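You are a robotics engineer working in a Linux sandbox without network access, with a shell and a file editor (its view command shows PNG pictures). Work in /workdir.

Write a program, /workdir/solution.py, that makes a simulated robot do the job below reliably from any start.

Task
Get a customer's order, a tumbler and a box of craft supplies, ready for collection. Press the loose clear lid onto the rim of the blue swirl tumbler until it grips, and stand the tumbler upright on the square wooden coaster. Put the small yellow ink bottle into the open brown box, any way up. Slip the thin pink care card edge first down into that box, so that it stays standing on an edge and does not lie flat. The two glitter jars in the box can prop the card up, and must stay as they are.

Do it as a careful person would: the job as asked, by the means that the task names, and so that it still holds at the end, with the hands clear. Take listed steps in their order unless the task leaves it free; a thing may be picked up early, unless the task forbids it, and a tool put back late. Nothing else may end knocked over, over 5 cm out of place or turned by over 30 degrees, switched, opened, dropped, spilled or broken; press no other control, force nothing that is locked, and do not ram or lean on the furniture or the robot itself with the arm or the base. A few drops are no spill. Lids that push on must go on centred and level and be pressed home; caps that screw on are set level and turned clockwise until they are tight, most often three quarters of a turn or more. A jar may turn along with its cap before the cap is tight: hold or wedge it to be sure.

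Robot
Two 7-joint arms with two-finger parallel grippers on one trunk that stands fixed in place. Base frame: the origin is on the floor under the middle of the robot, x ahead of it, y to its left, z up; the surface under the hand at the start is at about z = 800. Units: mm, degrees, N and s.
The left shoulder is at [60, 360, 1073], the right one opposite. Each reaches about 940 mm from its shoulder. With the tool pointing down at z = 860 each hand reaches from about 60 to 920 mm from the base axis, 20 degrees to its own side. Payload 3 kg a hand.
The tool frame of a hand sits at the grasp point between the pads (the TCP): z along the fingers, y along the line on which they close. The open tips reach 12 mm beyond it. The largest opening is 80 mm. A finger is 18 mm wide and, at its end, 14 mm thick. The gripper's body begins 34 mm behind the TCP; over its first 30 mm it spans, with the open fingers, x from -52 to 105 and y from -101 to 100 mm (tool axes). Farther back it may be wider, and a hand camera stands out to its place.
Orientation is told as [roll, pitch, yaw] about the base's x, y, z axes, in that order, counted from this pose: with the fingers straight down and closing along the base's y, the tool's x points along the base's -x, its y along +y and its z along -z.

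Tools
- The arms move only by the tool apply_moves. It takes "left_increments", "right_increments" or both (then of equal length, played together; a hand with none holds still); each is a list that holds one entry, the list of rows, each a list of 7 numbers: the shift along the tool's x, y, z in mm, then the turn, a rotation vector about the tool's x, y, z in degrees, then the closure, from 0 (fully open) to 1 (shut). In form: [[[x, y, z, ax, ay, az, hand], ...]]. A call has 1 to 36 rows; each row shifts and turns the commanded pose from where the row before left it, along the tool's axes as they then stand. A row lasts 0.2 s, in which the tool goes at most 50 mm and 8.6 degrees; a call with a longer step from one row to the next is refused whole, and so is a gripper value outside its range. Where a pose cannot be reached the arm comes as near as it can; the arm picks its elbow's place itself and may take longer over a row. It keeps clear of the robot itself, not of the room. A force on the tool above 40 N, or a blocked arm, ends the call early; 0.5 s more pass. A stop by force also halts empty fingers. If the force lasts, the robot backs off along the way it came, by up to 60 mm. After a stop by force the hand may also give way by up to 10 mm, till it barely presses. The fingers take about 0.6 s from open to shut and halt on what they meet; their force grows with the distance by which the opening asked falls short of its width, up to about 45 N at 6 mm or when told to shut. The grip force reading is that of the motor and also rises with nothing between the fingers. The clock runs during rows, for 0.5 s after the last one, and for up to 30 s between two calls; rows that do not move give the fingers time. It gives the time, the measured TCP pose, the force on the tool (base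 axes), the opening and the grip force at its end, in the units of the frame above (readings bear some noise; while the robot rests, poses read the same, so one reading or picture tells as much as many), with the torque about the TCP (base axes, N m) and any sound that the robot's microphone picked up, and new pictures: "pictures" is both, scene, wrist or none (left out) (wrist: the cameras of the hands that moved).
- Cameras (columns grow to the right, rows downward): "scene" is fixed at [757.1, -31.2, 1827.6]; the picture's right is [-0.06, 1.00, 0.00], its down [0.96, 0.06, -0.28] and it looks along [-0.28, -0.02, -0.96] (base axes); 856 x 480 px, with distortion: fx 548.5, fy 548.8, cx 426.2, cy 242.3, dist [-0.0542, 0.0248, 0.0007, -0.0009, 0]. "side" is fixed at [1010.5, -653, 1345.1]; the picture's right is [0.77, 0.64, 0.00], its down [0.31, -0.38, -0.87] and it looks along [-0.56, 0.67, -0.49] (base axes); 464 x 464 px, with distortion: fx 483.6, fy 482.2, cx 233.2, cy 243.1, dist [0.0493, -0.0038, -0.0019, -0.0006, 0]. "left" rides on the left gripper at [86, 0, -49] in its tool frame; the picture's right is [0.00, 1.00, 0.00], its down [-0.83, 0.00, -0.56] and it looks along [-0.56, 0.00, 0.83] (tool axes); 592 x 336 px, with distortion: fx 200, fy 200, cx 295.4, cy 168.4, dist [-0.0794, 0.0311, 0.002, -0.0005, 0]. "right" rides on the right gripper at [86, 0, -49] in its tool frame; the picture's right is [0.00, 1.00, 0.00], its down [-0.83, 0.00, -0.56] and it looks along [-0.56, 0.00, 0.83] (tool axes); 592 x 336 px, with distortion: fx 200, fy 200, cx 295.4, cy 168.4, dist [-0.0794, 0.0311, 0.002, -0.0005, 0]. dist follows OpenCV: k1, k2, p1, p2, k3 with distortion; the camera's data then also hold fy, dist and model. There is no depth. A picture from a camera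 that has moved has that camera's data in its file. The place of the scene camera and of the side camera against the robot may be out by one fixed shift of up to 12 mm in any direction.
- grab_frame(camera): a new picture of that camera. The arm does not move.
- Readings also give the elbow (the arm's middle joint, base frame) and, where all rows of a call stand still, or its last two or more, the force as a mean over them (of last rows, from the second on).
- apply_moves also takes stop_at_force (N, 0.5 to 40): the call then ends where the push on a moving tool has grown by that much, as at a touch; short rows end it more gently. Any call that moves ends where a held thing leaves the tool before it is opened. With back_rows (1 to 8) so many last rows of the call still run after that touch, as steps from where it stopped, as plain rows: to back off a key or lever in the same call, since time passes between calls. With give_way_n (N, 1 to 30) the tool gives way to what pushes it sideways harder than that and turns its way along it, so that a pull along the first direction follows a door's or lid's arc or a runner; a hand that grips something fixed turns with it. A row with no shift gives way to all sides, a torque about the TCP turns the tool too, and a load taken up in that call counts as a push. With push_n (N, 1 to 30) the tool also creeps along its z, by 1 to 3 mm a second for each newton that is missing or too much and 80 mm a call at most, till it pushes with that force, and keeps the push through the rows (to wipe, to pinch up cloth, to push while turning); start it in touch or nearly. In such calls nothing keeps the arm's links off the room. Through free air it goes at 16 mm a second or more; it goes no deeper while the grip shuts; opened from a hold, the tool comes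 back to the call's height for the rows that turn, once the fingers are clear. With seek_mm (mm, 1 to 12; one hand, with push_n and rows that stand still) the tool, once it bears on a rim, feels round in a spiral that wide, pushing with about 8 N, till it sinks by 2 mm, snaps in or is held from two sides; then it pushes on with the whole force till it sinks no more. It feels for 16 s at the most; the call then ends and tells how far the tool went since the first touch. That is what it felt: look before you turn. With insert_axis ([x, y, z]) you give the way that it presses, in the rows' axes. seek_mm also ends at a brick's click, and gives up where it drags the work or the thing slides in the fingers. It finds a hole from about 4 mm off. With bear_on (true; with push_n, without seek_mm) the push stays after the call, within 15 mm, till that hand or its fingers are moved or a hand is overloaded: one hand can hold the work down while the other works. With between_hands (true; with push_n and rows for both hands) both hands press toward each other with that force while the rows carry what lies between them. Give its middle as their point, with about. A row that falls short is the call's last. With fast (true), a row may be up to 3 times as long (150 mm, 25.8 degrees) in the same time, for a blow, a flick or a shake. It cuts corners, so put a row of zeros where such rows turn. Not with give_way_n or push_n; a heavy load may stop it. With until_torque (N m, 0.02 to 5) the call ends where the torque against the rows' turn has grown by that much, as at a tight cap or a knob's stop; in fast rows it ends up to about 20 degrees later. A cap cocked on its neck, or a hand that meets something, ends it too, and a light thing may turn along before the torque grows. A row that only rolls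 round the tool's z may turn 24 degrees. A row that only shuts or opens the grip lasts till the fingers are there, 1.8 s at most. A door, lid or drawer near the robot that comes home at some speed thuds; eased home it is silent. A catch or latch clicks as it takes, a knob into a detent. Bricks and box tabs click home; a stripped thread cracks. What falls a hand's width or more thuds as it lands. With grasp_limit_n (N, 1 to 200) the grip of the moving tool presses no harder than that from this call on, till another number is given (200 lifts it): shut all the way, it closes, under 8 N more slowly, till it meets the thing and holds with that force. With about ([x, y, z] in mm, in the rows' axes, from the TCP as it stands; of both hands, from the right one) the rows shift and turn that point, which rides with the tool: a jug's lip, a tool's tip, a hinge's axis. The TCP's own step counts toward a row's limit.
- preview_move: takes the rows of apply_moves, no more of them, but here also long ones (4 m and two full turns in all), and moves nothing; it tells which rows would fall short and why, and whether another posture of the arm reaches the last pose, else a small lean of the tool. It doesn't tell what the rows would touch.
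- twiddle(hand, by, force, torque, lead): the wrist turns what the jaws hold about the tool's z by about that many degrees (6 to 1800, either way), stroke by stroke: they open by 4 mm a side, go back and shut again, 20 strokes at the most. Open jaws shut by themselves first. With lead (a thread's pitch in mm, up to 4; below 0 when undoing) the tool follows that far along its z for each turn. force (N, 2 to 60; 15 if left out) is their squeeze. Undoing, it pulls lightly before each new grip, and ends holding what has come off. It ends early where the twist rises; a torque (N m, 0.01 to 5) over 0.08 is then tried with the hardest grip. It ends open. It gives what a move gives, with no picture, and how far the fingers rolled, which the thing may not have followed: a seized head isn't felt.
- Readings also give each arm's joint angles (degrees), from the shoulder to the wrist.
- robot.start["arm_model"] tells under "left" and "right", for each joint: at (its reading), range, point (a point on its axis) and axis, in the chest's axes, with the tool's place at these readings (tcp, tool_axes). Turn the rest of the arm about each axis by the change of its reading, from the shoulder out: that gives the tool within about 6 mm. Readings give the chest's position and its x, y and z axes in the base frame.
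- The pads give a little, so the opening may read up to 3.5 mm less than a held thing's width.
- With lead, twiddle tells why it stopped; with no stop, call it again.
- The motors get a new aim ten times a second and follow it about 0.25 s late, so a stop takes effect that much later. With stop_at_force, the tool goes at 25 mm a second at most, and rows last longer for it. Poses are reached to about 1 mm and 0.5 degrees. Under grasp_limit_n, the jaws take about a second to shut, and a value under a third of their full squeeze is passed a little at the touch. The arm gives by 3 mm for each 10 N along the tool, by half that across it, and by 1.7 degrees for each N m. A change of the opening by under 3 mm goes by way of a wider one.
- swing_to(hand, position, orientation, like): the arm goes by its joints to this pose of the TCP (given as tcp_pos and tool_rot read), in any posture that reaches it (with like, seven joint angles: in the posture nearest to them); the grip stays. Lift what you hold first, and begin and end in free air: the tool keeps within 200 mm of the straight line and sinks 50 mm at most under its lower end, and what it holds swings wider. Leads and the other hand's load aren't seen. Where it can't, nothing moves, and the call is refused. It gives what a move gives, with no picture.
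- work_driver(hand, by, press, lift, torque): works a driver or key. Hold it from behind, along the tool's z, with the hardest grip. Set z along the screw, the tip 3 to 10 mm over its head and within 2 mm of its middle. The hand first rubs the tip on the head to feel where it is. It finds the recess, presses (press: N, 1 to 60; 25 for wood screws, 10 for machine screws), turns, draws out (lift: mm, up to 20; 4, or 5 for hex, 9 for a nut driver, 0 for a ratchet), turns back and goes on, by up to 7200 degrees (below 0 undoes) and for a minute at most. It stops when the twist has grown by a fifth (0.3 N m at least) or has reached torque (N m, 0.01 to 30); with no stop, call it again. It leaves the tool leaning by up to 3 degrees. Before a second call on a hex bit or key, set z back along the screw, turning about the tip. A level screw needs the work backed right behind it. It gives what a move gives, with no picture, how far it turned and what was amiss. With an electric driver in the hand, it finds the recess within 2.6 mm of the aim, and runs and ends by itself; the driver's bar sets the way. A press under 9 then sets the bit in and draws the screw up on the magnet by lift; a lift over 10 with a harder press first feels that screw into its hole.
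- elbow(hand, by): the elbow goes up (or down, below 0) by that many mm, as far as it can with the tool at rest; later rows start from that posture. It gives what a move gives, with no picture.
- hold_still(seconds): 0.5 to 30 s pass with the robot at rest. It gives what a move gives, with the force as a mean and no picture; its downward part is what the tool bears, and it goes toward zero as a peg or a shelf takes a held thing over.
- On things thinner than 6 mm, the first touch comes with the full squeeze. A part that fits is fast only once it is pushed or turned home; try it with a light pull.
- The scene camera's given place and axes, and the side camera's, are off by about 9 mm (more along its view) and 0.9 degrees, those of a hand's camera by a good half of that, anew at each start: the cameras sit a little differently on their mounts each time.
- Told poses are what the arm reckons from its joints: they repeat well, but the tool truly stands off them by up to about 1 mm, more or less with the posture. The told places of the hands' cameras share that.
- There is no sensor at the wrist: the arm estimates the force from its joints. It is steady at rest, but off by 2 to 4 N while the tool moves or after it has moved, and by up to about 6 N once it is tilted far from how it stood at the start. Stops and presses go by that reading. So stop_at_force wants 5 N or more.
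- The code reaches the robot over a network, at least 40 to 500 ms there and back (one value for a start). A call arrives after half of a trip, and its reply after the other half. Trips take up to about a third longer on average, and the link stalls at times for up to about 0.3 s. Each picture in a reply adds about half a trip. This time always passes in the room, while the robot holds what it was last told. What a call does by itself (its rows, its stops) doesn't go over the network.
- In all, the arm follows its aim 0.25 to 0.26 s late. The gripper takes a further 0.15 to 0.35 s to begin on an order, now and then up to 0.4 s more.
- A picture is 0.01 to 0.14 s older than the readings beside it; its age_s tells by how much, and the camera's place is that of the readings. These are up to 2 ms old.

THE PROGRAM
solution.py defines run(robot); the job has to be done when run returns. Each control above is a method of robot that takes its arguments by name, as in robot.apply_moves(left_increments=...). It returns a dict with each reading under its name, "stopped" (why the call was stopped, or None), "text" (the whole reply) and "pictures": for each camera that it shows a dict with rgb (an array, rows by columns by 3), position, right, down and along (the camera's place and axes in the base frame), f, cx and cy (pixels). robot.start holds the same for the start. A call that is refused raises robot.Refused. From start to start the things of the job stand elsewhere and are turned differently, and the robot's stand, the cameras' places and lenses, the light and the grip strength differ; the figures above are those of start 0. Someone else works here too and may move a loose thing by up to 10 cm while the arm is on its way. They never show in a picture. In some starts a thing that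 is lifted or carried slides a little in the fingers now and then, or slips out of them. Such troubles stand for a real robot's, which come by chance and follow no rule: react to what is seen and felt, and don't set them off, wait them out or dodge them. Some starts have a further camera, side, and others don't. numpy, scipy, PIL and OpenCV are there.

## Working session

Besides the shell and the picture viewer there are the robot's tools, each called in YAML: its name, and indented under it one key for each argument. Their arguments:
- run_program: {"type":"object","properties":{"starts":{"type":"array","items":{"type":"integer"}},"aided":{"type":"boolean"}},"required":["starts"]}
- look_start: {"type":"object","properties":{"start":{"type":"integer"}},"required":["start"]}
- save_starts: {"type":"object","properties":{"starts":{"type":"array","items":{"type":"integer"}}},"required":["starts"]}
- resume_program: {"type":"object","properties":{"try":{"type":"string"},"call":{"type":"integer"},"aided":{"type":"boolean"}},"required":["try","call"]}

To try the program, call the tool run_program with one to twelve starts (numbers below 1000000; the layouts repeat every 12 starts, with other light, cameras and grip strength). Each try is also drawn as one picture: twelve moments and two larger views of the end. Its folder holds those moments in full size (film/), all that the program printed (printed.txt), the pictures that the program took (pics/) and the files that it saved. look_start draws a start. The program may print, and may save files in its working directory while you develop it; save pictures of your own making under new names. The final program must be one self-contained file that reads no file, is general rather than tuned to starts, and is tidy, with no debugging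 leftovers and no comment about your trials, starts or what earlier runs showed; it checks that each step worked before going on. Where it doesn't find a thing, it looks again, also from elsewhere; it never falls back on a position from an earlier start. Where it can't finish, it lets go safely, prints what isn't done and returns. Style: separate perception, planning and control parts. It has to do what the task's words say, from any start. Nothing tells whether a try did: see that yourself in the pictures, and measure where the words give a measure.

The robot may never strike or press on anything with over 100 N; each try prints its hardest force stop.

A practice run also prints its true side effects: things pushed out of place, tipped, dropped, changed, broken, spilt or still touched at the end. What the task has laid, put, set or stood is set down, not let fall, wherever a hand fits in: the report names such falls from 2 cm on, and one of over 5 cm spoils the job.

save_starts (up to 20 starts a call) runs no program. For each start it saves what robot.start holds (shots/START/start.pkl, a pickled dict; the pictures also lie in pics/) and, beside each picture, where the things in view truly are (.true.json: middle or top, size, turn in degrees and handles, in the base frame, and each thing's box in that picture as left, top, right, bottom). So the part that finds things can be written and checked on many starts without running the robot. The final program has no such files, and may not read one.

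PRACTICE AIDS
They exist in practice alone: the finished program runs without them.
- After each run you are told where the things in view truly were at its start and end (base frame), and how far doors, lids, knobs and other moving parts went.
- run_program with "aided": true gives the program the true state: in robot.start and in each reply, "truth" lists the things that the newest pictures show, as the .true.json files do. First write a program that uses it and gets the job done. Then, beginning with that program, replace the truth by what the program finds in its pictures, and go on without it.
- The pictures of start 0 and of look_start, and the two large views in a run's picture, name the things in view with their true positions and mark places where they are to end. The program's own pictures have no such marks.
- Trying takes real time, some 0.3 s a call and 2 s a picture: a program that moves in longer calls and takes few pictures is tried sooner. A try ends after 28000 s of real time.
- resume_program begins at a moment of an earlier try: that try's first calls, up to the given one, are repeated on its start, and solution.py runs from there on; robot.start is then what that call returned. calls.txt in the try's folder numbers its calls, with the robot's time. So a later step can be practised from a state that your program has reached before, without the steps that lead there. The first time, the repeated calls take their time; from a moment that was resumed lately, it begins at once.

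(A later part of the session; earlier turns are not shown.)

```bash
cd /workdir && cat dev/src/60_job.py
```

```text
# ----------------------------------------------------------------------------------------------
# The job
# ----------------------------------------------------------------------------------------------

class Job(Bench):
    """The steps of the job. Each raises Setback unless it has seen or felt that it worked."""

    def __init__(self, robot):
        super().__init__(robot)
        self.homes = {}  # by each thing's name, the spot from which it was first taken
        self.lid_on = False  # whether the lid is thought to lie on the tumbler
        self.packed_bottle = None  # where in the box it shows
        self.edge = None
        self.upset = False  # whether a step was broken off

    def attempt(self, step, tries=6):
        """Tries a step, clearing up after each setback. Tells whether it worked."""
        for _ in range(tries):
            try:
                if self.upset:
                    self.clear_up()
                step()
                return True
            except Setback as setback:
                print(f"Setback: {setback}.")
                self.upset = True
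                if isinstance(setback, Slip):
                    self.note_drop(setback.name, setback.xy)
        return False

    def note_drop(self, name, xy):
        self.dropped[name] = xy
        self.places.pop(name, None)
        if name == "lid":
            self.shapes[name] = LID
            self.lid_on = distance(xy, self.places["tumbler"][:2]) < 100

    def clear_up(self):
        """Sets down what is held where it was taken from, and draws the hand clear."""
        hand = self.busy
        if hand.load and abs(hand.load.grasp[3]) > 45:
            self.lay_on_edge(hand, hand.load.grasp)
        elif hand.load:
            self.travel(hand, raised(hand.load.grasp, 28))
            hand.lower(35, force=5)
        hand.let_go(min(hand.width + 20, OPEN))
        if not hand.upright():
            self.park(hand)
        self.upset = False

    def look_round(self):
        """Finds the things roughly, and measures the mounts of the hands' cameras."""
        self.survey()
        for name in self.shapes:
            self.pick_out(name, self.survey_views, 0.8)
        for hand in self.hands:
            names = sorted(("tumbler", "card", "coaster"), key=lambda name: distance(
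                self.find(name)[:2], (550, 250 * hand.outward)))
            for name in names:
                if hand.mount is None:
                    self.attempt(lambda: self.calibrate(hand, name), tries=1)
            if hand.mount is None:
                raise Setback(f"the mount of the {hand.side} camera could not be measured")

    def finish(self):
        for hand in self.hands:
            self.park(hand)

    # Ways of taking things and setting them down

    def take(self, hand, name, force=200.0):
        self.homes.setdefault(name, self.places[name][:2])
        hand.take(name, self.shapes[name].corners(self.places[name], 1), force)

    def come_down_round(self, hand, grasp):
        """Tells whether the open fingers got down to the grasp without meeting anything."""
        hand.settle(raised(grasp, 22), within=0.4)
        if hand.lower(hand.pose[2] - grasp[2], force=8):
            return False
        hand.settle(grasp, within=0.4)
        return True

    def pick_up(self, name, plan, opening=OPEN, force=200.0):
        """Looks at a low thing, takes it and lifts it a little. Gives the hand and the last pose
        of the plan."""
        hand, stops = self.approach(name, plan)
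        hand.open(opening)
        hand.settle(raised(stops[1], 46))
        if self.shapes[name] in (LID, CAP) and name not in self.dropped:
            self.confirm(hand, name)
        if not self.come_down_round(hand, stops[1]):
            raise Setback(f"the fingers came down on the {name}")
        self.take(hand, name, force)
        hand.rise(20, step=10)
        return hand, stops[-1]

    def set_down(self, hand, goal, shape, opening=OPEN):
        """Sets the load down on the table, where it is to show by that shape."""
        self.travel(hand, raised(goal, 25))
        hand.lower(35, force=5)
        xy = goal[:2] + (tool_axes(goal) @ hand.load.corners.mean(axis=0))[:2]
        self.shapes[shape.name] = shape
        self.places[shape.name] = np.r_[xy, 180.0 * (shape is FALLEN)]
        hand.let_go(opening)

    def measure_edge(self, xy):
        """Finds the table's edge, and measures it abreast of that spot."""
        rough = find_table_edge(self.survey_views, Edge(np.array([400.0, 0.0]), 0.0), 130, 12, 900)
        self.edge = None
        if rough is not None:
            over = rough.at_depth(xy, 95)
            view = self.look_from((hand, [make_pose(over, TABLE + z, rough.inward, 25)])
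                                  for hand in self.nearest_hands(xy) for z in (160, 280))
            self.edge = find_table_edge([view], Edge(rough.at_depth(xy, 0), rough.inward), 30, 4, 400)
            print("edge", self.edge)
        if self.edge is None:
            self.survey()
            raise Setback("the table's edge does not show")

    def pinch(self, hand, shape, place):
        """Takes a flat thing by the part that juts out over the table's edge."""
        high, near, pinch = pinch_route(hand, shape, place)
        self.swing_out(hand, high, LEVEL_POSTURE)
        hand.opening = 28.0 + shape.top - TABLE
        hand.move(near, step=25)
        hand.settle(near)
        hand.move(pinch, step=5, stop_at_force=8)
        hand.take(shape.name, replace(shape, above=4.0).corners(place) - [0, 0, 2])
        hand.rise(40, step=10)

    def lay_on_edge(self, hand, pinch):
        if hand.upright():
            self.swing_out(hand, raised(backed(pinch, -40), 190), LEVEL_POSTURE)
        hand.move(at_height(pinch, hand.pose[2]), raised(pinch, 20), step=20)
        hand.settle(raised(pinch, 10))
        hand.move(raised(pinch, 2), step=3)

    # The lid

    def plan_lid(self, goal, stop=None, closing=None):
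        """The way to bring the lid's top to the goal; if a stop is given, the fingers close along
        that heading there."""
        top = lift(self.places["lid"][:2], self.shapes["lid"].top)
        options = lid_visits(self.nearest_hands(goal), top, goal)
        if stop is not None:
            options = closing_along(options, stop, closing)
        return choose(options, self.blocks("lid"), wanted=12)

    def feel_lid_home(self, closings):
        """Takes the lid where it is known to lie but does not show well, trying the fingers along
        one heading after the other, and lays it where it first lay."""
        for closing in closings:
            hand, (_, grasp, home) = self.plan_lid(lift(self.homes["lid"], LID.top), 1, closing)
            self.travel(hand, raised(grasp, 40))
            if self.come_down_round(hand, grasp):
                self.take(hand, "lid")
                hand.rise(20, step=5)
                return self.set_down(hand, home, LID)
            hand.rise(40)
        raise Setback("the fingers do not get round the lid")

    def turn_lid_over(self):
        """Lays the lid over the table's edge, pinches it there, and rolls it over."""
        self.measure_edge(self.homes["lid"])
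        pincher, place = plan_pinch(self.nearest_hands(self.homes["lid"]), LID, self.homes["lid"],
                                    self.edge, self.blocks("lid"))
        hand, goal = self.pick_up("lid", lambda: self.plan_lid(lift(place[:2], LID.top), 2,
                                                               self.edge.inward))
        self.set_down(hand, goal, LID)
        self.pinch(pincher, LID, place)
        high, _, pinch = pinch_route(pincher, LID, place)
        pincher.move(high, step=20)
        pincher.swing(rolled_over(high), pincher.joints - [0, 0, 0, 0, 0, 0, 180])
        self.lay_on_edge(pincher, rolled_over(pinch))
        pincher.let_go(45.0)
        self.park(pincher)
        self.places["lid"] = place * [1, 1, 0]
        self.feel_lid_home(self.edge.inward + np.array([0, 90]))

    def retrieve_lid(self):
        """Brings a lid that has dropped back to where it first lay, the right way up."""
        hand, goal = self.pick_up("lid", lambda: self.plan_lid(lift(self.homes["lid"], LID.top)))
        upside_down = hand.width < BRIM_GRIP
        self.set_down(hand, goal, LID)
        if upside_down:
            self.turn_lid_over()
        del self.dropped["lid"]

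    def take_lid(self):
        def plan():
            return self.plan_lid(lift(self.places["tumbler"][:2], RIM.crown))

        def plan_rim():
            hand, (_, _, seat) = plan()
            return hand, [raised(seat, 45), seat]

        self.shapes["tumbler"] = RIM
        for name in ("box", "lid"):
            self.inspect(name)
        if "lid" in self.dropped:
            self.retrieve_lid()
        self.inspect("tumbler")
        self.approach("tumbler", plan_rim)
        hand, _ = self.pick_up("lid", plan)
        if hand.width < BRIM_GRIP:
            self.dropped["lid"] = self.places["lid"][:2]
            raise Setback("the lid is not held by its brim")
        return hand

    def lay_lid(self):
        hand = self.take_lid()
        grasp, rim = hand.load.grasp, self.places["tumbler"]
        middle = (lift(self.places["lid"][:2], LID.top) - grasp[:3]) @ tool_axes(grasp) * [1, 0, 1]
        seat = make_pose(rim, RIM.crown, grasp[5], grasp[4])
        over, near, *way = lid_entry(shifted(seat, -tool_axes(seat) @ middle), rim)
        self.travel(hand, over)
        self.confirm(hand, "tumbler")
        for _ in range(3):
            hand.settle(near, within=0.7)
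            hand.follow(way, step=1.5, turn=1.3, stop_at_force=7)
            print("seat", hand.pose - way[-1])
            if hand.pose[2] - way[-1][2] < 2.0 and abs(hand.pose[4] - way[-1][4]) < 1.5:
                break
            hand.rise(14, step=4)
        else:
            raise Setback("the lid does not go into the rim")
        hand.settle(way[-1], within=0.7)
        if not hand.lower(6, force=5, step=1):
            raise Setback("the tumbler is not under the lid")
        print("seated", hand.pose - way[-1], hand.sounds)
        hand.open()
        self.lid_on = True
        del self.places["lid"]
        hand.rise(40)

    def snapped(self):
        return any("snap" in hand.sounds for hand in self.hands)

    def touch_lid(self):
        """Sets shut fingers on the middle of the lid. Gives the hand, and by how much the lid
        stands higher than one that lies in the rim."""
        self.shapes["tumbler"] = WALL
        rim = self.find("tumbler")
        hands = sorted(self.hands, key=lambda hand: hand is not self.busy)
        hand, (touch,) = choose(press_visits(hands, rim), self.blocks())
        self.travel(hand, raised(touch, 35))
        hand.open(0.0)
        hand.settle(raised(touch, 20))
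        if not hand.lower(28, step=2):
            hand.rise(40)
            self.inspect("tumbler")
            self.lid_on = distance(self.places["tumbler"][:2], rim[:2]) > 15
            raise Setback("the fingers did not meet the lid")
        print("press height", hand.pose[2] - touch[2], hand.sounds)
        return hand, hand.pose[2] - touch[2]

    def close_tumbler(self):
        if not self.lid_on:
            self.lay_lid()
        hand, proud = self.touch_lid()
        if proud > 3.0:
            hand.rise(30, step=10)
            self.shapes["lid"], self.places["lid"] = ASKEW_LID, self.places["tumbler"]
            self.feel_lid_home(hand.pose[5] + np.array([90, 0, 45, 135]))
            self.lid_on = False
            raise Setback("the lid lay askew on the rim")
        for deeper in (7, 3, 3):  # the arm gives, so the force grows with the depth
            hand.follow([raised(hand.pose, -deeper)] * 3, step=2)
            print("pressed", hand.force, hand.sounds)
            if self.snapped():
                break
        hand.follow([raised(hand.pose, 45)], step=10)
        if not self.snapped():
            raise Setback("the lid has not snapped home")
        self.places.pop("lid", None)

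    # The tumbler

    def tumbler_stands(self):
        off = distance(self.places["tumbler"][:2], self.find("coaster")[:2])
        print("tumbler off the coaster's middle", off)
        return self.shapes["tumbler"] is RAISED_WALL and off < 10

    def way_to_coaster_is_free(self):
        tumbler, coaster = self.places["tumbler"], self.places["coaster"]
        if distance(tumbler[:2], coaster[:2]) > 300:
            return False
        middle = (tumbler + coaster) / 2
        view = self.look_from(vantages(self.nearest_hands(middle), COASTER, middle, up=160))
        view.hide(self.shapes["tumbler"].corners(tumbler, 5))
        view.hide(COASTER.corners(coaster, 5))
        free = way_is_bare(view, tumbler, coaster, WALL.radius + 25)
        print("way free", free)
        return free

    def take_tumbler(self):
        """Gives the hand, and the pose in which it would stand the tumbler on the coaster."""
        def plan():
            options = grasps(hands, wall, self.places["tumbler"], self.places["coaster"])
            return choose(options, self.blocks("tumbler"), wanted=15, last_hang=205)

        wall, hands = self.shapes["tumbler"], self.nearest_hands(self.places["coaster"])
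        grasps = top_grasps
        try:
            self.replan(plan)
        except Setback:
            hands, grasps = hands[:1], side_grasps
            out = hands[0].outward
            self.swing_out(hands[0], make_pose((600, 150 * out), TABLE + 400, -165 * out, 88),
                           AHEAD_POSTURE)
        hand, (_, grasp, stand) = self.approach("tumbler", plan)
        hand.settle(backed(grasp, 42 if hand.upright() else 65))
        hand.move(grasp, step=4, stop_at_force=6)
        self.take(hand, "tumbler")
        return hand, stand

    def stand_tumbler(self):
        if self.shapes["tumbler"] is RIM:
            self.shapes["tumbler"] = WALL
        self.inspect("tumbler")
        if self.tumbler_stands():
            return
        if self.shapes["tumbler"] is WALL:
            self.inspect("coaster")
        low = self.way_to_coaster_is_free()
        hand, stand = self.take_tumbler()
        over = raised(stand, 27)
        hand.move(at_height(hand.pose, over[2]), step=8)
        if low:
            hand.move(over, step=25)
        else:
            self.travel(hand, over)
        self.confirm(hand, "coaster")
        met = hand.lower(34, force=5)
        print("stand height", hand.pose[2] - stand[2])
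        if not met:
            raise Setback("the tumbler did not come to stand on the coaster")
        self.shapes["tumbler"], self.places["tumbler"] = RAISED_WALL, self.places["coaster"] * [1, 1, 0]
        hand.let_go(OPEN)
        if hand.upright():
            hand.move(shifted(hand.pose, -35 * heading(stand[5])))
        else:
            hand.move(backed(hand.pose, 55))
        if not (self.sight(hand.view(), "tumbler") and self.tumbler_stands()):
            raise Setback("the tumbler does not stand in the middle of the coaster")
        self.park(hand)

    # The bottle

    def bottle_is_packed(self):
        """Looks into the box for the yellow ink, from several sides if need be."""
        views = itertools.chain([self.inspect("box")], self.views_into_box())
        for view in views:
            self.packed_bottle = patch_in_box(view, self.places["box"], "ink")
            if self.packed_bottle is not None:
                return True
        return False

    def views_into_box(self):
        box = self.places["box"]
        for along in (60, -60):
            over = shifted(box, along * heading(box[2]) + [60, 0])
            yield self.look_from(vantages(self.nearest_hands(over), BOX, over))

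    def right_bottle(self):
        """Lays the fallen bottle where there is room round its cap, and stands it up there."""
        def laying():
            bottle = self.places["bottle"]
            spots = sorted(self.homes.values(), key=lambda xy: distance(xy, bottle[:2]))
            return choose(laying_visits(hands, bottle, spots), self.blocks("bottle"), wanted=12)

        def righting():
            return choose(righting_visits(hands, self.places["bottle"]), self.blocks("bottle"))

        hands = self.nearest_hands(self.places["bottle"])
        for plan, shape in ((laying, FALLEN), (righting, CAP)):
            hand, goal = self.pick_up("bottle", plan, 55.0, 25.0)
            self.set_down(hand, goal, shape, 55.0)
        self.inspect("bottle")

    def plan_berth(self, hands):
        return choose(berth_visits(hands, self.places["box"]), self.blocks("bottle"), wanted=7)

    def pack_bottle(self):
        def plan():
            bottle, blocks = self.places["bottle"], self.blocks("bottle")
            hand, (berth,) = self.plan_berth(self.nearest_hands(bottle))
            return choose(bottle_visits(hand, bottle, berth[5], blocks), blocks)

        if "bottle" in self.places or "bottle" not in self.homes:
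            self.inspect("box")
        elif self.bottle_is_packed():
            return
        self.inspect("bottle")
        if self.shapes["bottle"] is FALLEN:
            self.right_bottle()
        hand, _ = self.pick_up("bottle", plan, 50.0, 25.0)
        _, (berth,) = self.plan_berth([hand])
        self.travel(hand, raised(berth, 116))
        self.confirm(hand, "box", within=5)
        hand.settle(raised(berth, 110))
        met = hand.lower(116, force=5, step=5)
        print("bottle height", hand.pose[2] - berth[2])
        if not met or hand.pose[2] - berth[2] > 30:
            raise Setback("the bottle did not come to stand in the box")
        hand.open(38.0)
        del self.places["bottle"]
        hand.rise(110)
        if not self.bottle_is_packed():
            raise Setback("the bottle does not show in the box")

    # The card

    def slide_card(self, hand, goal, turning):
        def plan():
            options = slide_visits(hand, self.places["card"], goal, turning, self.edge)
            return choose(options, self.blocks(), wanted=15)

        _, (_, start, end) = self.approach("card", plan)
        hand.open(OPEN if turning else 30.0)
        hand.settle(raised(start, 12))
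        self.confirm(hand, "card")
        if not hand.lower(20, step=2):
            raise Setback("the fingers did not meet the card")
        hand.follow([raised(hand.pose, -3.5)], step=2)
        hand.follow([at_height(end, hand.pose[2])], step=10, turn=4)
        self.places["card"] = self.places["card"] + (hand.pose - start)[[0, 1, 5]]
        hand.rise(10, step=5)
        hand.rise(100)
        if not self.sight(hand.view(), "card"):
            raise Setback("the card did not slide along with the fingers")
        print("card at", self.places["card"], "goal", goal, turning)

    def offer_card(self):
        """Slides the card to where it juts out over the table's edge."""
        self.inspect("card")
        xy = self.places["card"][:2]
        self.measure_edge(xy)
        hand, goal = plan_pinch(self.nearest_hands(xy), CARD, xy, self.edge, self.blocks())
        for _ in range(8):
            card = self.places["card"]
            slide = next_slide(card, goal, self.edge)
            if slide is None:
                return hand, np.r_[card[:2], goal[2] + wrap(card[2] - goal[2], 180)]
            self.slide_card(hand, *slide)
        raise Setback("the card will not slide to the table's edge")

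    def turn_card_upright(self, hand):
        """Brings the pinched card in over the table, and up, and points it down."""
        start = hand.load.grasp
        ahead = tool_axes(start)[:2, 2]
        hand.move(shifted(start, lift(40 * ahead, 50)), shifted(start, lift(40 * ahead, 130)),
                  shifted(start, lift(70 * ahead, 200)))
        upright = make_pose(start[:2] + 100 * ahead, TABLE + 240, -90 * hand.outward)
        like = hand.model.solve(upright, DOWN_POSTURE, rounds=40)
        hand.swing(upright, DOWN_POSTURE if like is None else like)

    def card_is_packed(self):
        return card_stands(self.inspect("box"), self.places["box"])

    def pack_card(self):
        def plan():
            options = slot_visits(hand, self.places["box"], self.jars, self.packed_bottle, corners)
            return choose(options, self.blocks())[1]

        if self.card_is_packed():
            return
        hand, card = self.offer_card()
        self.pinch(hand, CARD, card)
        self.turn_card_upright(hand)
        corners = hand.load.corners
        self.travel(hand, plan()[0])
        self.confirm(hand, "box", within=5)
        view = self.other(hand).view()
        hand.hide_fingers(view)
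        hand.hide(view, GRIPPER_BODY)
        corners = held_card(view, hand.pose, corners)
        entry, slot = plan()
        hand.settle(entry)
        hand.move(slot, step=10)
        hand.open(40.0)
        del self.places["card"]
        hand.move(backed(slot, 100), step=15)
        if not self.card_is_packed():
            raise Setback("the card does not stand in the box")


def run(robot):
    job = Job(robot)
    steps = {"pressing the lid onto the tumbler": job.close_tumbler,
             "standing the tumbler on the coaster": job.stand_tumbler,
             "putting the ink bottle into the box": job.pack_bottle,
             "slipping the card into the box": job.pack_card}
    ready = job.attempt(job.look_round)
    for name, step in steps.items():
        if not (ready and job.attempt(step)):
            print(f"Not done: {name}.")
    if not job.attempt(job.finish):
        print("Not done: drawing the hands clear.")
```

```bash
cd /workdir/dev && cat build.sh exp.sh && cat e2.py && cat hook.py load.py
```

```text
#!/bin/bash
cd /workdir; cat dev/src/*.py > solution.py; [ "$1" = final ] || cat dev/hook.py >> solution.py; python -m py_compile solution.py && wc -l solution.py; rm -rf __pycache__
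#!/bin/bash
cd /workdir; cat dev/src/*.py $1 dev/hook.py > solution.py; python -m py_compile solution.py; rm -rf __pycache__

# ---- experiment: staged drops ----
class _Dropper:
    """Stages a drop by opening the fingers at a random time after the first take of a thing."""
    def __init__(s,robot,job_ref,plan):
        s.r=robot; s.start=robot.start; s.Refused=robot.Refused; s.job=job_ref; s.plan=plan; s.t={}
    def __getattr__(s,n): return getattr(s.r,n)
    def apply_moves(s,**kw):
        key=[k for k in kw if k.endswith('increments')][0]
        hand=[h for h in s.job[0].hands if key.startswith(h.side)][0]
        if hand.load and hand.load.name in s.plan:
            name=hand.load.name; rows=kw[key][0]; t=s.t.get(name,0.0)
            k=int((s.plan[name]-t)/0.2)
            s.t[name]=t+0.2*len(rows)+0.7
            if k<len(rows):
                k=max(k-2,0); rows=(rows+[[0]*7]*4)[:k+4]
                kw[key]=[[r if i<k else r[:6]+[0.0] for i,r in enumerate(rows)]]
                print('EVENT staged drop',name,round(s.plan.pop(name),1),hand.pose)
        return s.r.apply_moves(**kw)
def run(robot):
    rng=np.random.default_rng(int(abs(robot.start['left_tcp_pos'][0]*977+robot.start['right_tcp_pos'][1]*131)))
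    plan=dict(lid=rng.uniform(2.5,6.5),tumbler=rng.uniform(1.5,4.5),bottle=rng.uniform(1.8,4.0))
    ref=[]; job=Job(_Dropper(robot,ref,plan)); ref.append(job)
    if job.attempt(job.look_round):
        for step in (job.close_tumbler,job.pack_bottle):
            if not job.attempt(step,tries=4): print('Not done',step.__name__)
    job.attempt(job.finish)


# ---- development hook ----
import pickle, traceback, builtins
np.set_printoptions(precision=1, suppress=True, linewidth=200)
_NAMES={'blue swirl tumbler':'tumbler','tumbler lid':'lid','wooden coaster':'coaster','yellow ink bottle':'bottle','packing box':'box','care card':'card'}
_out=open('trace.txt','w'); _true={}; _state={'n':0}; _views=[]
def print(*a):
    builtins.print('[%d]'%_state['n'],*a,file=_out,flush=True)
    if a and str(a[0]).startswith(('Setback','Not done','EVENT')): builtins.print('[%d]'%_state['n'],*a)
class _Spy:
    def __init__(s,robot): s._r=robot; s.start=robot.start; s.Refused=robot.Refused; s.last=robot.start; s.see(robot.start,'start'); s.rel={}
    def see(s,r,name):
        if 'left_tcp_pos' in r: s.last=r
        for t in r.get('truth',[]):
            if t['name'] in _NAMES and 'centre' in t:
                k=_NAMES[t['name']]; now=np.array([*t['centre'],t['yaw'],t['tilt']],float); old=_true.get(k); _true[k]=now
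                if old is not None and (distance(old[:3],now[:3])>1.5 or abs(wrap(old[3]-now[3]))>2 or abs(old[4]-now[4])>1):
                    rel=''
                    for side in ('left','right'):
                        p=np.r_[s.last[side+'_tcp_pos'],s.last[side+'_tool_rot']]
                        if distance(p[:3],now[:3])<130: rel+=f" in {side} {(now[:3]-p[:3])@tool_axes(p)} w {s.last[side+'_width']}"
                    print('      true',k,now,rel)
                    if distance(old[:2],now[:2])>25 and abs(old[2]-now[2])<2 and all(distance(s.last[side+'_tcp_pos'],now[:3])>40 and s.last[side+'_width']>75 or s.last[side+'_tcp_pos'][2]>now[2]+20 and s.last[side+'_width']>25 and k!='tumbler' for side in ('left','right')): print('EVENT moved',k,old,now,rel)
        if r.get('stopped') or r.get('heard'): print('      ',name,'stopped:',r.get('stopped'),'heard:',r.get('heard'))
        if r.get('heard') not in (None,'snap') or 'leaves' in str(r.get('stopped')) or 'left the' in str(r.get('stopped')): print('EVENT',r.get('heard'),r.get('stopped'))
        if 'out of reach' in r.get('text',''): print('EVENT out of reach')
    def __getattr__(s,name):
        f=getattr(s._r,name)
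        def call(**kw):
            r=f(**kw); _state['n']+=1; s.see(r,name)
            if 'seek_mm' in kw: print([l for l in r['text'].split('\n') if not l.startswith(('left','right','chest','time'))])
            return r
        return call
def _keep(view,shape,last,**k):
    p=dict(view.camera.picture); p['png']=cv2.imencode('.png',p.pop('rgb'))[1]
    _views.append(dict(n=_state['n'],shape=shape.name,cue=shape.cue,pic=p,last=last,true=dict(_true),clear=cv2.imencode('.png',view.clear)[1],position=view.camera.position,axes=view.camera.axes,**k))
_sight=Bench.sight
def _sight2(self,view,name):
    shape=self.shapes[name]; last=self.places[name].copy(); r=_sight(self,view,name); t=_true.get(name)
    print('   see',name,shape.cue,shape.top,None if r is None else (r.place, 'q %.2f'%r.quality,'err',None if t is None else r.place[:2]-t[:2]))
    _keep(view,shape,last)
    return r
Bench.sight=_sight2
_refit=refit
def refit(view,shape,place):
    last=place.copy(); r=_refit(view,shape,place); t=_true.get(shape.name)
    print('   refit',shape.name,r.place-last, 'q %.2f shown %.2f borne %.2f'%(r.quality,r.shown,r.borne_out),'err',None if t is None else r.place[:2]-t[:2])
    _keep(view,shape,last,refit=True)
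    return r
_pick=Bench.pick_out
def _pick2(self,name,views,least):
    r=_pick(self,name,views,least); t=_true.get(name)
    if name in self.dropped or not r:
        print('   pick',name,len(views),r and (self.shapes[name].cue,self.shapes[name].top,self.places[name]),'true',t)
        for v in (views if len(views)==3 else views[-1:]): _keep(v,self.shapes[name],None,search=True)
    return r
Bench.pick_out=_pick2
_travel=Bench.travel
def _travel2(self,hand,pose,*a,**k):
    _travel(self,hand,pose,*a,**k); print('   at',hand.side,hand.pose,hand.joints.round())
Bench.travel=_travel2
_run=run
def run(robot):
    try: _run(_Spy(robot))
    finally:
        print('END',{k:v for k,v in _true.items()}); pickle.dump(_views,open('views.pkl','wb'))
from data import *
import os
for f in sorted(glob.glob('/workdir/dev/src/*.py')): exec(compile(open(f).read(),f,'exec'))
np.set_printoptions(precision=2,suppress=True,linewidth=200)
LAY=layouts()
def draw(v,shape,place,im=None,col=(0,255,0)):
    im=v.camera.picture['rgb'].copy() if im is None else im
    p,n=shape.outline(np.array(place,float),48); z=np.where(np.sum(n*(v.camera.position[:2]-p),1)>0,shape.low,shape.top)
    for u in v.camera.project(lift(p,z)): cv2.circle(im,tuple(np.int32(np.round(u))),0,col,1)
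    return im
def pic(path):
    d=json.load(open(path[:-4]+'.json')); d['rgb']=cv2.imread(path)[...,::-1].copy(); return d
```

```bash
cd /workdir/dev/src && cat 00_head.py 10_things.py 20_view.py
```

```text
"""Gets a tumbler and a box of craft supplies ready for collection.

The parts, in this order: what is known of the things, perception, planning, control, the job.
Units are mm, degrees and N. A pose is [x, y, z, roll, pitch, yaw] of a hand's grasp point in the
base frame: the tool, pointing down, leans by the rotation vector [roll, pitch, 0] and then turns
by yaw about the vertical. The yaw is not wrapped, so it also tells how the wrist is wound.
"""
import itertools
from dataclasses import dataclass, field, replace

import cv2
import numpy as np
from scipy.ndimage import map_coordinates, maximum_filter
from scipy.optimize import least_squares
from scipy.spatial.transform import Rotation

TABLE = 800.0


class Setback(Exception):
    """A step did not work out; it may be tried again."""


class Slip(Setback):
    """A thing has left a hand unbidden, over the spot xy."""

    def __init__(self, name, xy):
        super().__init__(f"the {name} has slipped out of the hand")
        self.name, self.xy = name, xy


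def attitude(pose):
    return Rotation.from_rotvec([0, 0, pose[5]], degrees=True) * Rotation.from_rotvec(
        [pose[3], pose[4], 0], degrees=True)


def tool_axes(pose):
    return attitude(pose).as_matrix() * [-1, 1, -1]


def read_pose(position, angles, near_yaw):
    """The pose for a position and angles as the robot tells them."""
    turn = Rotation.from_euler("xyz", angles, degrees=True)
    yaw = 2 * np.degrees(np.arctan2(*turn.as_quat()[2:]))
    lean = (Rotation.from_rotvec([0, 0, -yaw], degrees=True) * turn).as_rotvec(degrees=True)
    return np.r_[position, lean[:2], near_yaw + wrap(yaw - near_yaw)]


def make_pose(xy, z, yaw, pitch=0.0, roll=0.0):
    return np.array([xy[0], xy[1], z, roll, pitch, yaw], float)


def shifted(pose, offset):
    """A pose or a place, moved by an offset in its first two or three numbers."""
    return pose + np.r_[offset, np.zeros(len(pose) - len(offset))]


def raised(pose, by):
    return shifted(pose, [0, 0, by])


def at_height(pose, z):
    return raised(pose, z - pose[2])


def backed(pose, by):
    """The pose that far back along the tool."""
    return shifted(pose, -by * tool_axes(pose)[:, 2])


def heading(angle):
    return np.array([np.cos(np.radians(angle)), np.sin(np.radians(angle))])


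def turn_matrix(angle):
    return np.column_stack([heading(angle), heading(angle + 90)])


def lift(xy, z):
    xy = np.asarray(xy, float)
    return np.concatenate([xy, np.broadcast_to(z, xy.shape[:-1])[..., None]], -1)


def square_to(directions):
    """The level directions in space that are square to these level ones."""
    return lift(directions[..., ::-1] * [-1, 1], 0)


def wrap(angle, period=360.0):
    return (angle + period / 2) % period - period / 2


def distance(a, b):
    return float(np.linalg.norm(np.subtract(a, b)))


def bearing(start, goal):
    return float(np.degrees(np.arctan2(goal[1] - start[1], goal[0] - start[0])))


def between(start, goal, step, turn):
    """The poses from start (left out) to goal, at most step mm and turn degrees apart."""
    change = goal - start
    count = max(1.0, np.linalg.norm(change[:3]) / step, np.abs(change[3:]).sum() / turn)
    count = int(np.ceil(count))
    return [start + change * (i + 1) / count for i in range(count)]


# ----------------------------------------------------------------------------------------------
# The things
# ----------------------------------------------------------------------------------------------

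def ramp(value, zero, one):
    return np.clip((value - zero) / (one - zero), 0, 1)


CUES = {
    "pink": lambda v: ramp(v.red + v.blue, 0.05, 0.5),
    "wood": lambda v: ramp(-v.blue, 0.0, 0.25) * ramp(v.light, -1.1, -0.7),
    "brown": lambda v: ramp(-v.blue - 0.2 * np.minimum(v.light, 0), 0.05, 0.5),
    "yellow": lambda v: ramp(-v.blue - v.red, 0.2, 0.5) * ramp(v.red, -0.15, -0.05),
    "ink": lambda v: ramp(-v.blue, 0.25, 0.35) * ramp(-v.blue - 2 * v.red, 0.03, 0.2),
    "blue": lambda v: ramp(v.blue - v.red, 0.05, 0.25),
    "glaze": lambda v: np.clip(2 * (v.blue - v.red) - 0.6 * v.light, -0.5, 1.2) / 0.4,
    "white": lambda v: ramp(v.light + np.minimum(v.blue, 0), -1.0, -0.25),
    "black": lambda v: ramp(np.exp(v.light), 0.45, 0.1),
    "dark": lambda v: ramp(np.exp(v.light), 0.7, 0.2),
    "cap": lambda v: ramp(v.light, -0.6, -1.1) * ramp(np.hypot(v.red, v.blue), 0.4, 0.25),
    "grey": lambda v: ramp(np.hypot(v.red + 0.04, v.blue), 0.2, 0.12) * ramp(v.light, -0.95, -0.7),
    "smoky": lambda v: np.clip(-v.light - 3 * np.clip(v.red, -0.2, 0.1), -0.8, 1.5) / 0.25,
    "veil": lambda v: np.clip(-v.light - 3 * np.clip(v.red, -0.2, 0.3), -1.5, 1.5) / 0.25,
}


@dataclass(frozen=True)
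class Shape:
    """The part by which a thing shows: an upright disc (radius) or rectangle (half sides) between
    the heights low and top. Its cue is about 1 higher inside it than round it, and the cue fill
    holds for most of its inside. A place of it is [x, y, yaw]."""
    name: str
    cue: str
    fill: str
    low: float
    top: float
    radius: float = 0.0
    half: tuple = (0.0, 0.0)
    symmetry: float = 180.0  # the least turn after which a rectangle looks the same
    band: float = 5.0  # how far inside and outside the outline the cue is compared
    above: float = 0.0  # how far the whole thing stands out above this part
    beside: float = 0.0  # and beside it
    foot: float = TABLE  # the height on which it stands

    @property
    def crown(self):
        return self.top + self.above

    def outline(self, place, count):
        """Points on the outline and the outward directions there."""
        if self.radius:
            normals = heading(np.arange(count) * 360 / count).T
            return place[:2] + normals * self.radius, normals
        along = np.tile(np.linspace(-0.85, 0.85, count // 4), 4)[:, None]
        normals = np.repeat(heading(np.arange(4) * 90.0).T, count // 4, axis=0)
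        points = (normals + along * normals[:, ::-1]) * self.half
        turn = turn_matrix(place[2]).T
        return place[:2] + points @ turn, normals @ turn

    def contour(self, place, eye):
        """The outline as it shows from the eye: its points, the level directions out of it, and
        the directions along it."""
        points, normals = self.outline(place, 96)
        facing = np.sum(normals * (eye[:2] - points), axis=1) > 0
        return lift(points, np.where(facing, self.low, self.top)), normals, square_to(normals)

    def inside(self, place, eye):
        """Points within the contour."""
        arms = self.outline(place, 32)[0] - place[:2]
        return lift(place[:2] + arms * np.array([0.3, 0.55, 0.8])[:, None, None], self.top)

    def corners(self, place, margin=0.0):
        """Points round the whole thing, with a margin."""
        margin += self.beside
        if self.radius:
            ring = heading(np.arange(0, 360, 20.0)).T * (self.radius + margin)
        else:
            ring = np.array([[1, 1], [1, -1], [-1, 1], [-1, -1]]) * np.add(self.half, margin)
        ring = place[:2] + ring @ turn_matrix(place[2]).T
        return np.vstack([lift(ring, self.foot), lift(ring, self.crown)])

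    def higher(self, by, **changes):
        return replace(self, low=self.low + by, top=self.top + by, foot=self.foot + by, **changes)

    def yaws(self):
        return [0.0] if self.radius else np.arange(0, self.symmetry, 7.5)


class Wall(Shape):
    """The side of an upright cylinder: two flanks, and the near arc of its upper end."""

    def radials(self, xy, eye, fractions):
        """Directions from the axis, at fractions of the way from the nearest line to a flank."""
        toward = eye[:2] - xy
        flank = np.arccos(np.minimum(self.radius / np.linalg.norm(toward, axis=-1), 1))
        angles = (np.arctan2(toward[..., 1], toward[..., 0])[..., None]
                  + flank[..., None] * np.asarray(fractions))
        return np.stack([np.cos(angles), np.sin(angles)], -1)

    def contour(self, place, eye):
        arc = self.radials(place[:2], eye, np.linspace(-0.85, 0.85, 40))
        flanks = self.radials(place[:2], eye, np.repeat([-1, 1], 28))
        heights = np.tile(np.linspace(self.low + 60, self.top - 6, 28), 2)
        points = np.vstack([lift(place[:2] + arc * self.radius, self.top),
                            lift(place[:2] + flanks * self.radius, heights)])
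        return points, np.vstack([-arc, flanks]), np.vstack([square_to(arc), [[0, 0, 1]] * 56])

    def inside(self, place, eye):
        ring = place[..., None, :2] + self.radius * self.radials(place[..., :2], eye, [-0.5, 0, 0.5])
        return np.concatenate([lift(ring, z) for z in np.linspace(self.low + 12, self.top - 8, 7)], -2)


BRIM = 8.0  # the thickness of the lid's brim
PLUG = 7.5  # how far the lid reaches into the tumbler
BOX_FLOOR = TABLE + 4
CLUTTER = TABLE + 120  # what is carried stays above this, to clear the things that are not tracked

RIM = Shape("tumbler", "black", "dark", TABLE + 217, TABLE + 217, radius=33.0, above=BRIM,
            beside=4.0)
WALL = Wall("tumbler", "glaze", "blue", TABLE, TABLE + 216, radius=37.0, above=BRIM)
LID = Shape("lid", "smoky", "grey", TABLE + 8, TABLE + 15, radius=37.0, band=3.5)
COASTER = Shape("coaster", "wood", "wood", TABLE + 12, TABLE + 12, half=(50.0, 50.0),
                symmetry=90.0)
CARD = Shape("card", "pink", "pink", TABLE + 1, TABLE + 2, half=(63.5, 38.0))
BOX = Shape("box", "brown", "brown", TABLE, TABLE + 88, half=(125.0, 50.0), above=5.0)
JAR = Shape("jar", "white", "white", TABLE + 83, TABLE + 93, radius=19.0, band=4.0)
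CAP = Shape("bottle", "dark", "dark", TABLE + 56, TABLE + 70, radius=10.7, above=20.0, beside=4.3)

RAISED_WALL = WALL.higher(COASTER.top - TABLE)
RAISED_LID = LID.higher(7.0, cue="veil")  # lying or leaning on the coaster
ASKEW_LID = LID.higher(211.0)  # on the rim
FALLEN = Shape("bottle", "cap", "yellow", TABLE + 13, TABLE + 13, half=(45.0, 14.5),
               symmetry=360.0, above=16.0)  # its yaw is the heading of its cap

# The shapes by which one and the same thing may show once it has gone astray
GUISES = ((WALL, RAISED_WALL), (LID, RAISED_LID), (CAP, FALLEN))

# The widths at which the fingers stand when they hold a thing
GRIP_WIDTHS = {"lid": (10.0, 77.0), "tumbler": (67.0, 77.0), "bottle": (8.0, 31.0),
               "card": (0.6, 4.0)}
BRIM_GRIP = 69.5  # a lid that is held narrower than this is not held by its brim

# ----------------------------------------------------------------------------------------------
# Perception
# ----------------------------------------------------------------------------------------------

class Camera:
    """A camera's lens and place. The mount corrects the place that the robot tells: a shift
    (mm) along and a turn (degrees) about the camera's own axes."""

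    def __init__(self, picture, mount=None):
        self.picture = picture
        self.position = np.array(picture["position"], float)
        self.axes = np.array([picture["right"], picture["down"], picture["along"]], float).T
        self.doubt = 9.0 if mount is None else 1.0  # how far off its place may be
        if mount is not None:
            self.position = self.position + self.axes @ mount[:3]
            self.axes = self.axes @ Rotation.from_rotvec(mount[3:], degrees=True).as_matrix()
        self.focal = np.array([picture["f"], picture.get("fy", picture["f"])], float)
        self.middle = np.array([picture["cx"], picture["cy"]], float)
        self.lens = np.array(picture.get("dist", np.zeros(5)), float)

    def distort(self, x, y):
        k1, k2, p1, p2, k3 = self.lens
        r2 = x * x + y * y
        gain = 1 + r2 * (k1 + r2 * (k2 + r2 * k3))
        return np.stack([x * gain + 2 * p1 * x * y + p2 * (r2 + 2 * x * x),
                         y * gain + 2 * p2 * x * y + p1 * (r2 + 2 * y * y)], -1)

    def project(self, points):
        """Pixels of points; those behind the camera fall far outside the picture."""
        local = (points - self.position) @ self.axes
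        depth = np.maximum(local[..., 2], 1e-3)
        x, y = (np.clip(local[..., i] / depth, -3, 3) for i in (0, 1))
        return self.distort(x, y) * self.focal + self.middle

    def onto_plane(self, pixels, z):
        """The xy at which the pixels' rays meet the height z."""
        wanted = (pixels - self.middle) / self.focal
        ideal = wanted
        for _ in range(8):
            ideal = ideal + wanted - self.distort(ideal[..., 0], ideal[..., 1])
        rays = ideal @ self.axes[:, :2].T + self.axes[:, 2]
        return self.position[:2] + rays[..., :2] * ((z - self.position[2]) / rays[..., 2])[..., None]


def sample(image, pixels):
    """The image at the pixels; nan outside it."""
    return map_coordinates(image, [pixels[..., 1], pixels[..., 0]], order=1, cval=np.nan)


def grid(x, y):
    return np.stack(np.meshgrid(x, y, indexing="ij"), -1)


class View:
    """A picture as three maps, all logarithms of ratios to the table's colour: light, red
    (against green) and blue (against green). Where the robot hides the scene, clear is 0."""

    def __init__(self, picture, mount=None):
        self.camera = Camera(picture, mount)
        colour = np.log(cv2.GaussianBlur(picture["rgb"].astype(np.float32), (0, 0), 0.7) + 6)
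        maps = (colour.mean(axis=2), colour[..., 0] - colour[..., 1],
                colour[..., 2] - colour[..., 1])
        spots = self.camera.project(lift(grid(np.arange(450, 1000, 8), np.arange(-600, 600, 8)),
                                         TABLE))
        found = np.array([sample(m, spots).ravel() for m in maps])
        found = found[:, np.isfinite(found[0])]
        if found.shape[1] < 200:
            found = np.array([m[::4, ::4].ravel() for m in maps])
        grey = found[:, np.hypot(found[1], found[2]) <= max(0.3, np.percentile(np.hypot(found[1], found[2]), 20))]
        table = np.median(grey[:, grey[0] >= np.percentile(grey[0], 40)], axis=1)
        self.light, self.red, self.blue = (m - t for m, t in zip(maps, table))
        self.clear = np.ones(colour.shape[:2], np.uint8)
        self.cues = {}

    def hide(self, points):
        """Marks what lies behind the convex body with these points as unseen."""
        hull = cv2.convexHull(self.camera.project(points).round().astype(np.int32))
        cv2.fillConvexPoly(self.clear, hull, 0)

    def cue(self, name):
        if name not in self.cues:
            self.cues[name] = CUES[name](self).astype(np.float32)
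        return np.where(self.clear, self.cues[name], np.float32(np.nan))

    def cue_at(self, name, points):
        return sample(self.cue(name), self.camera.project(points))
```

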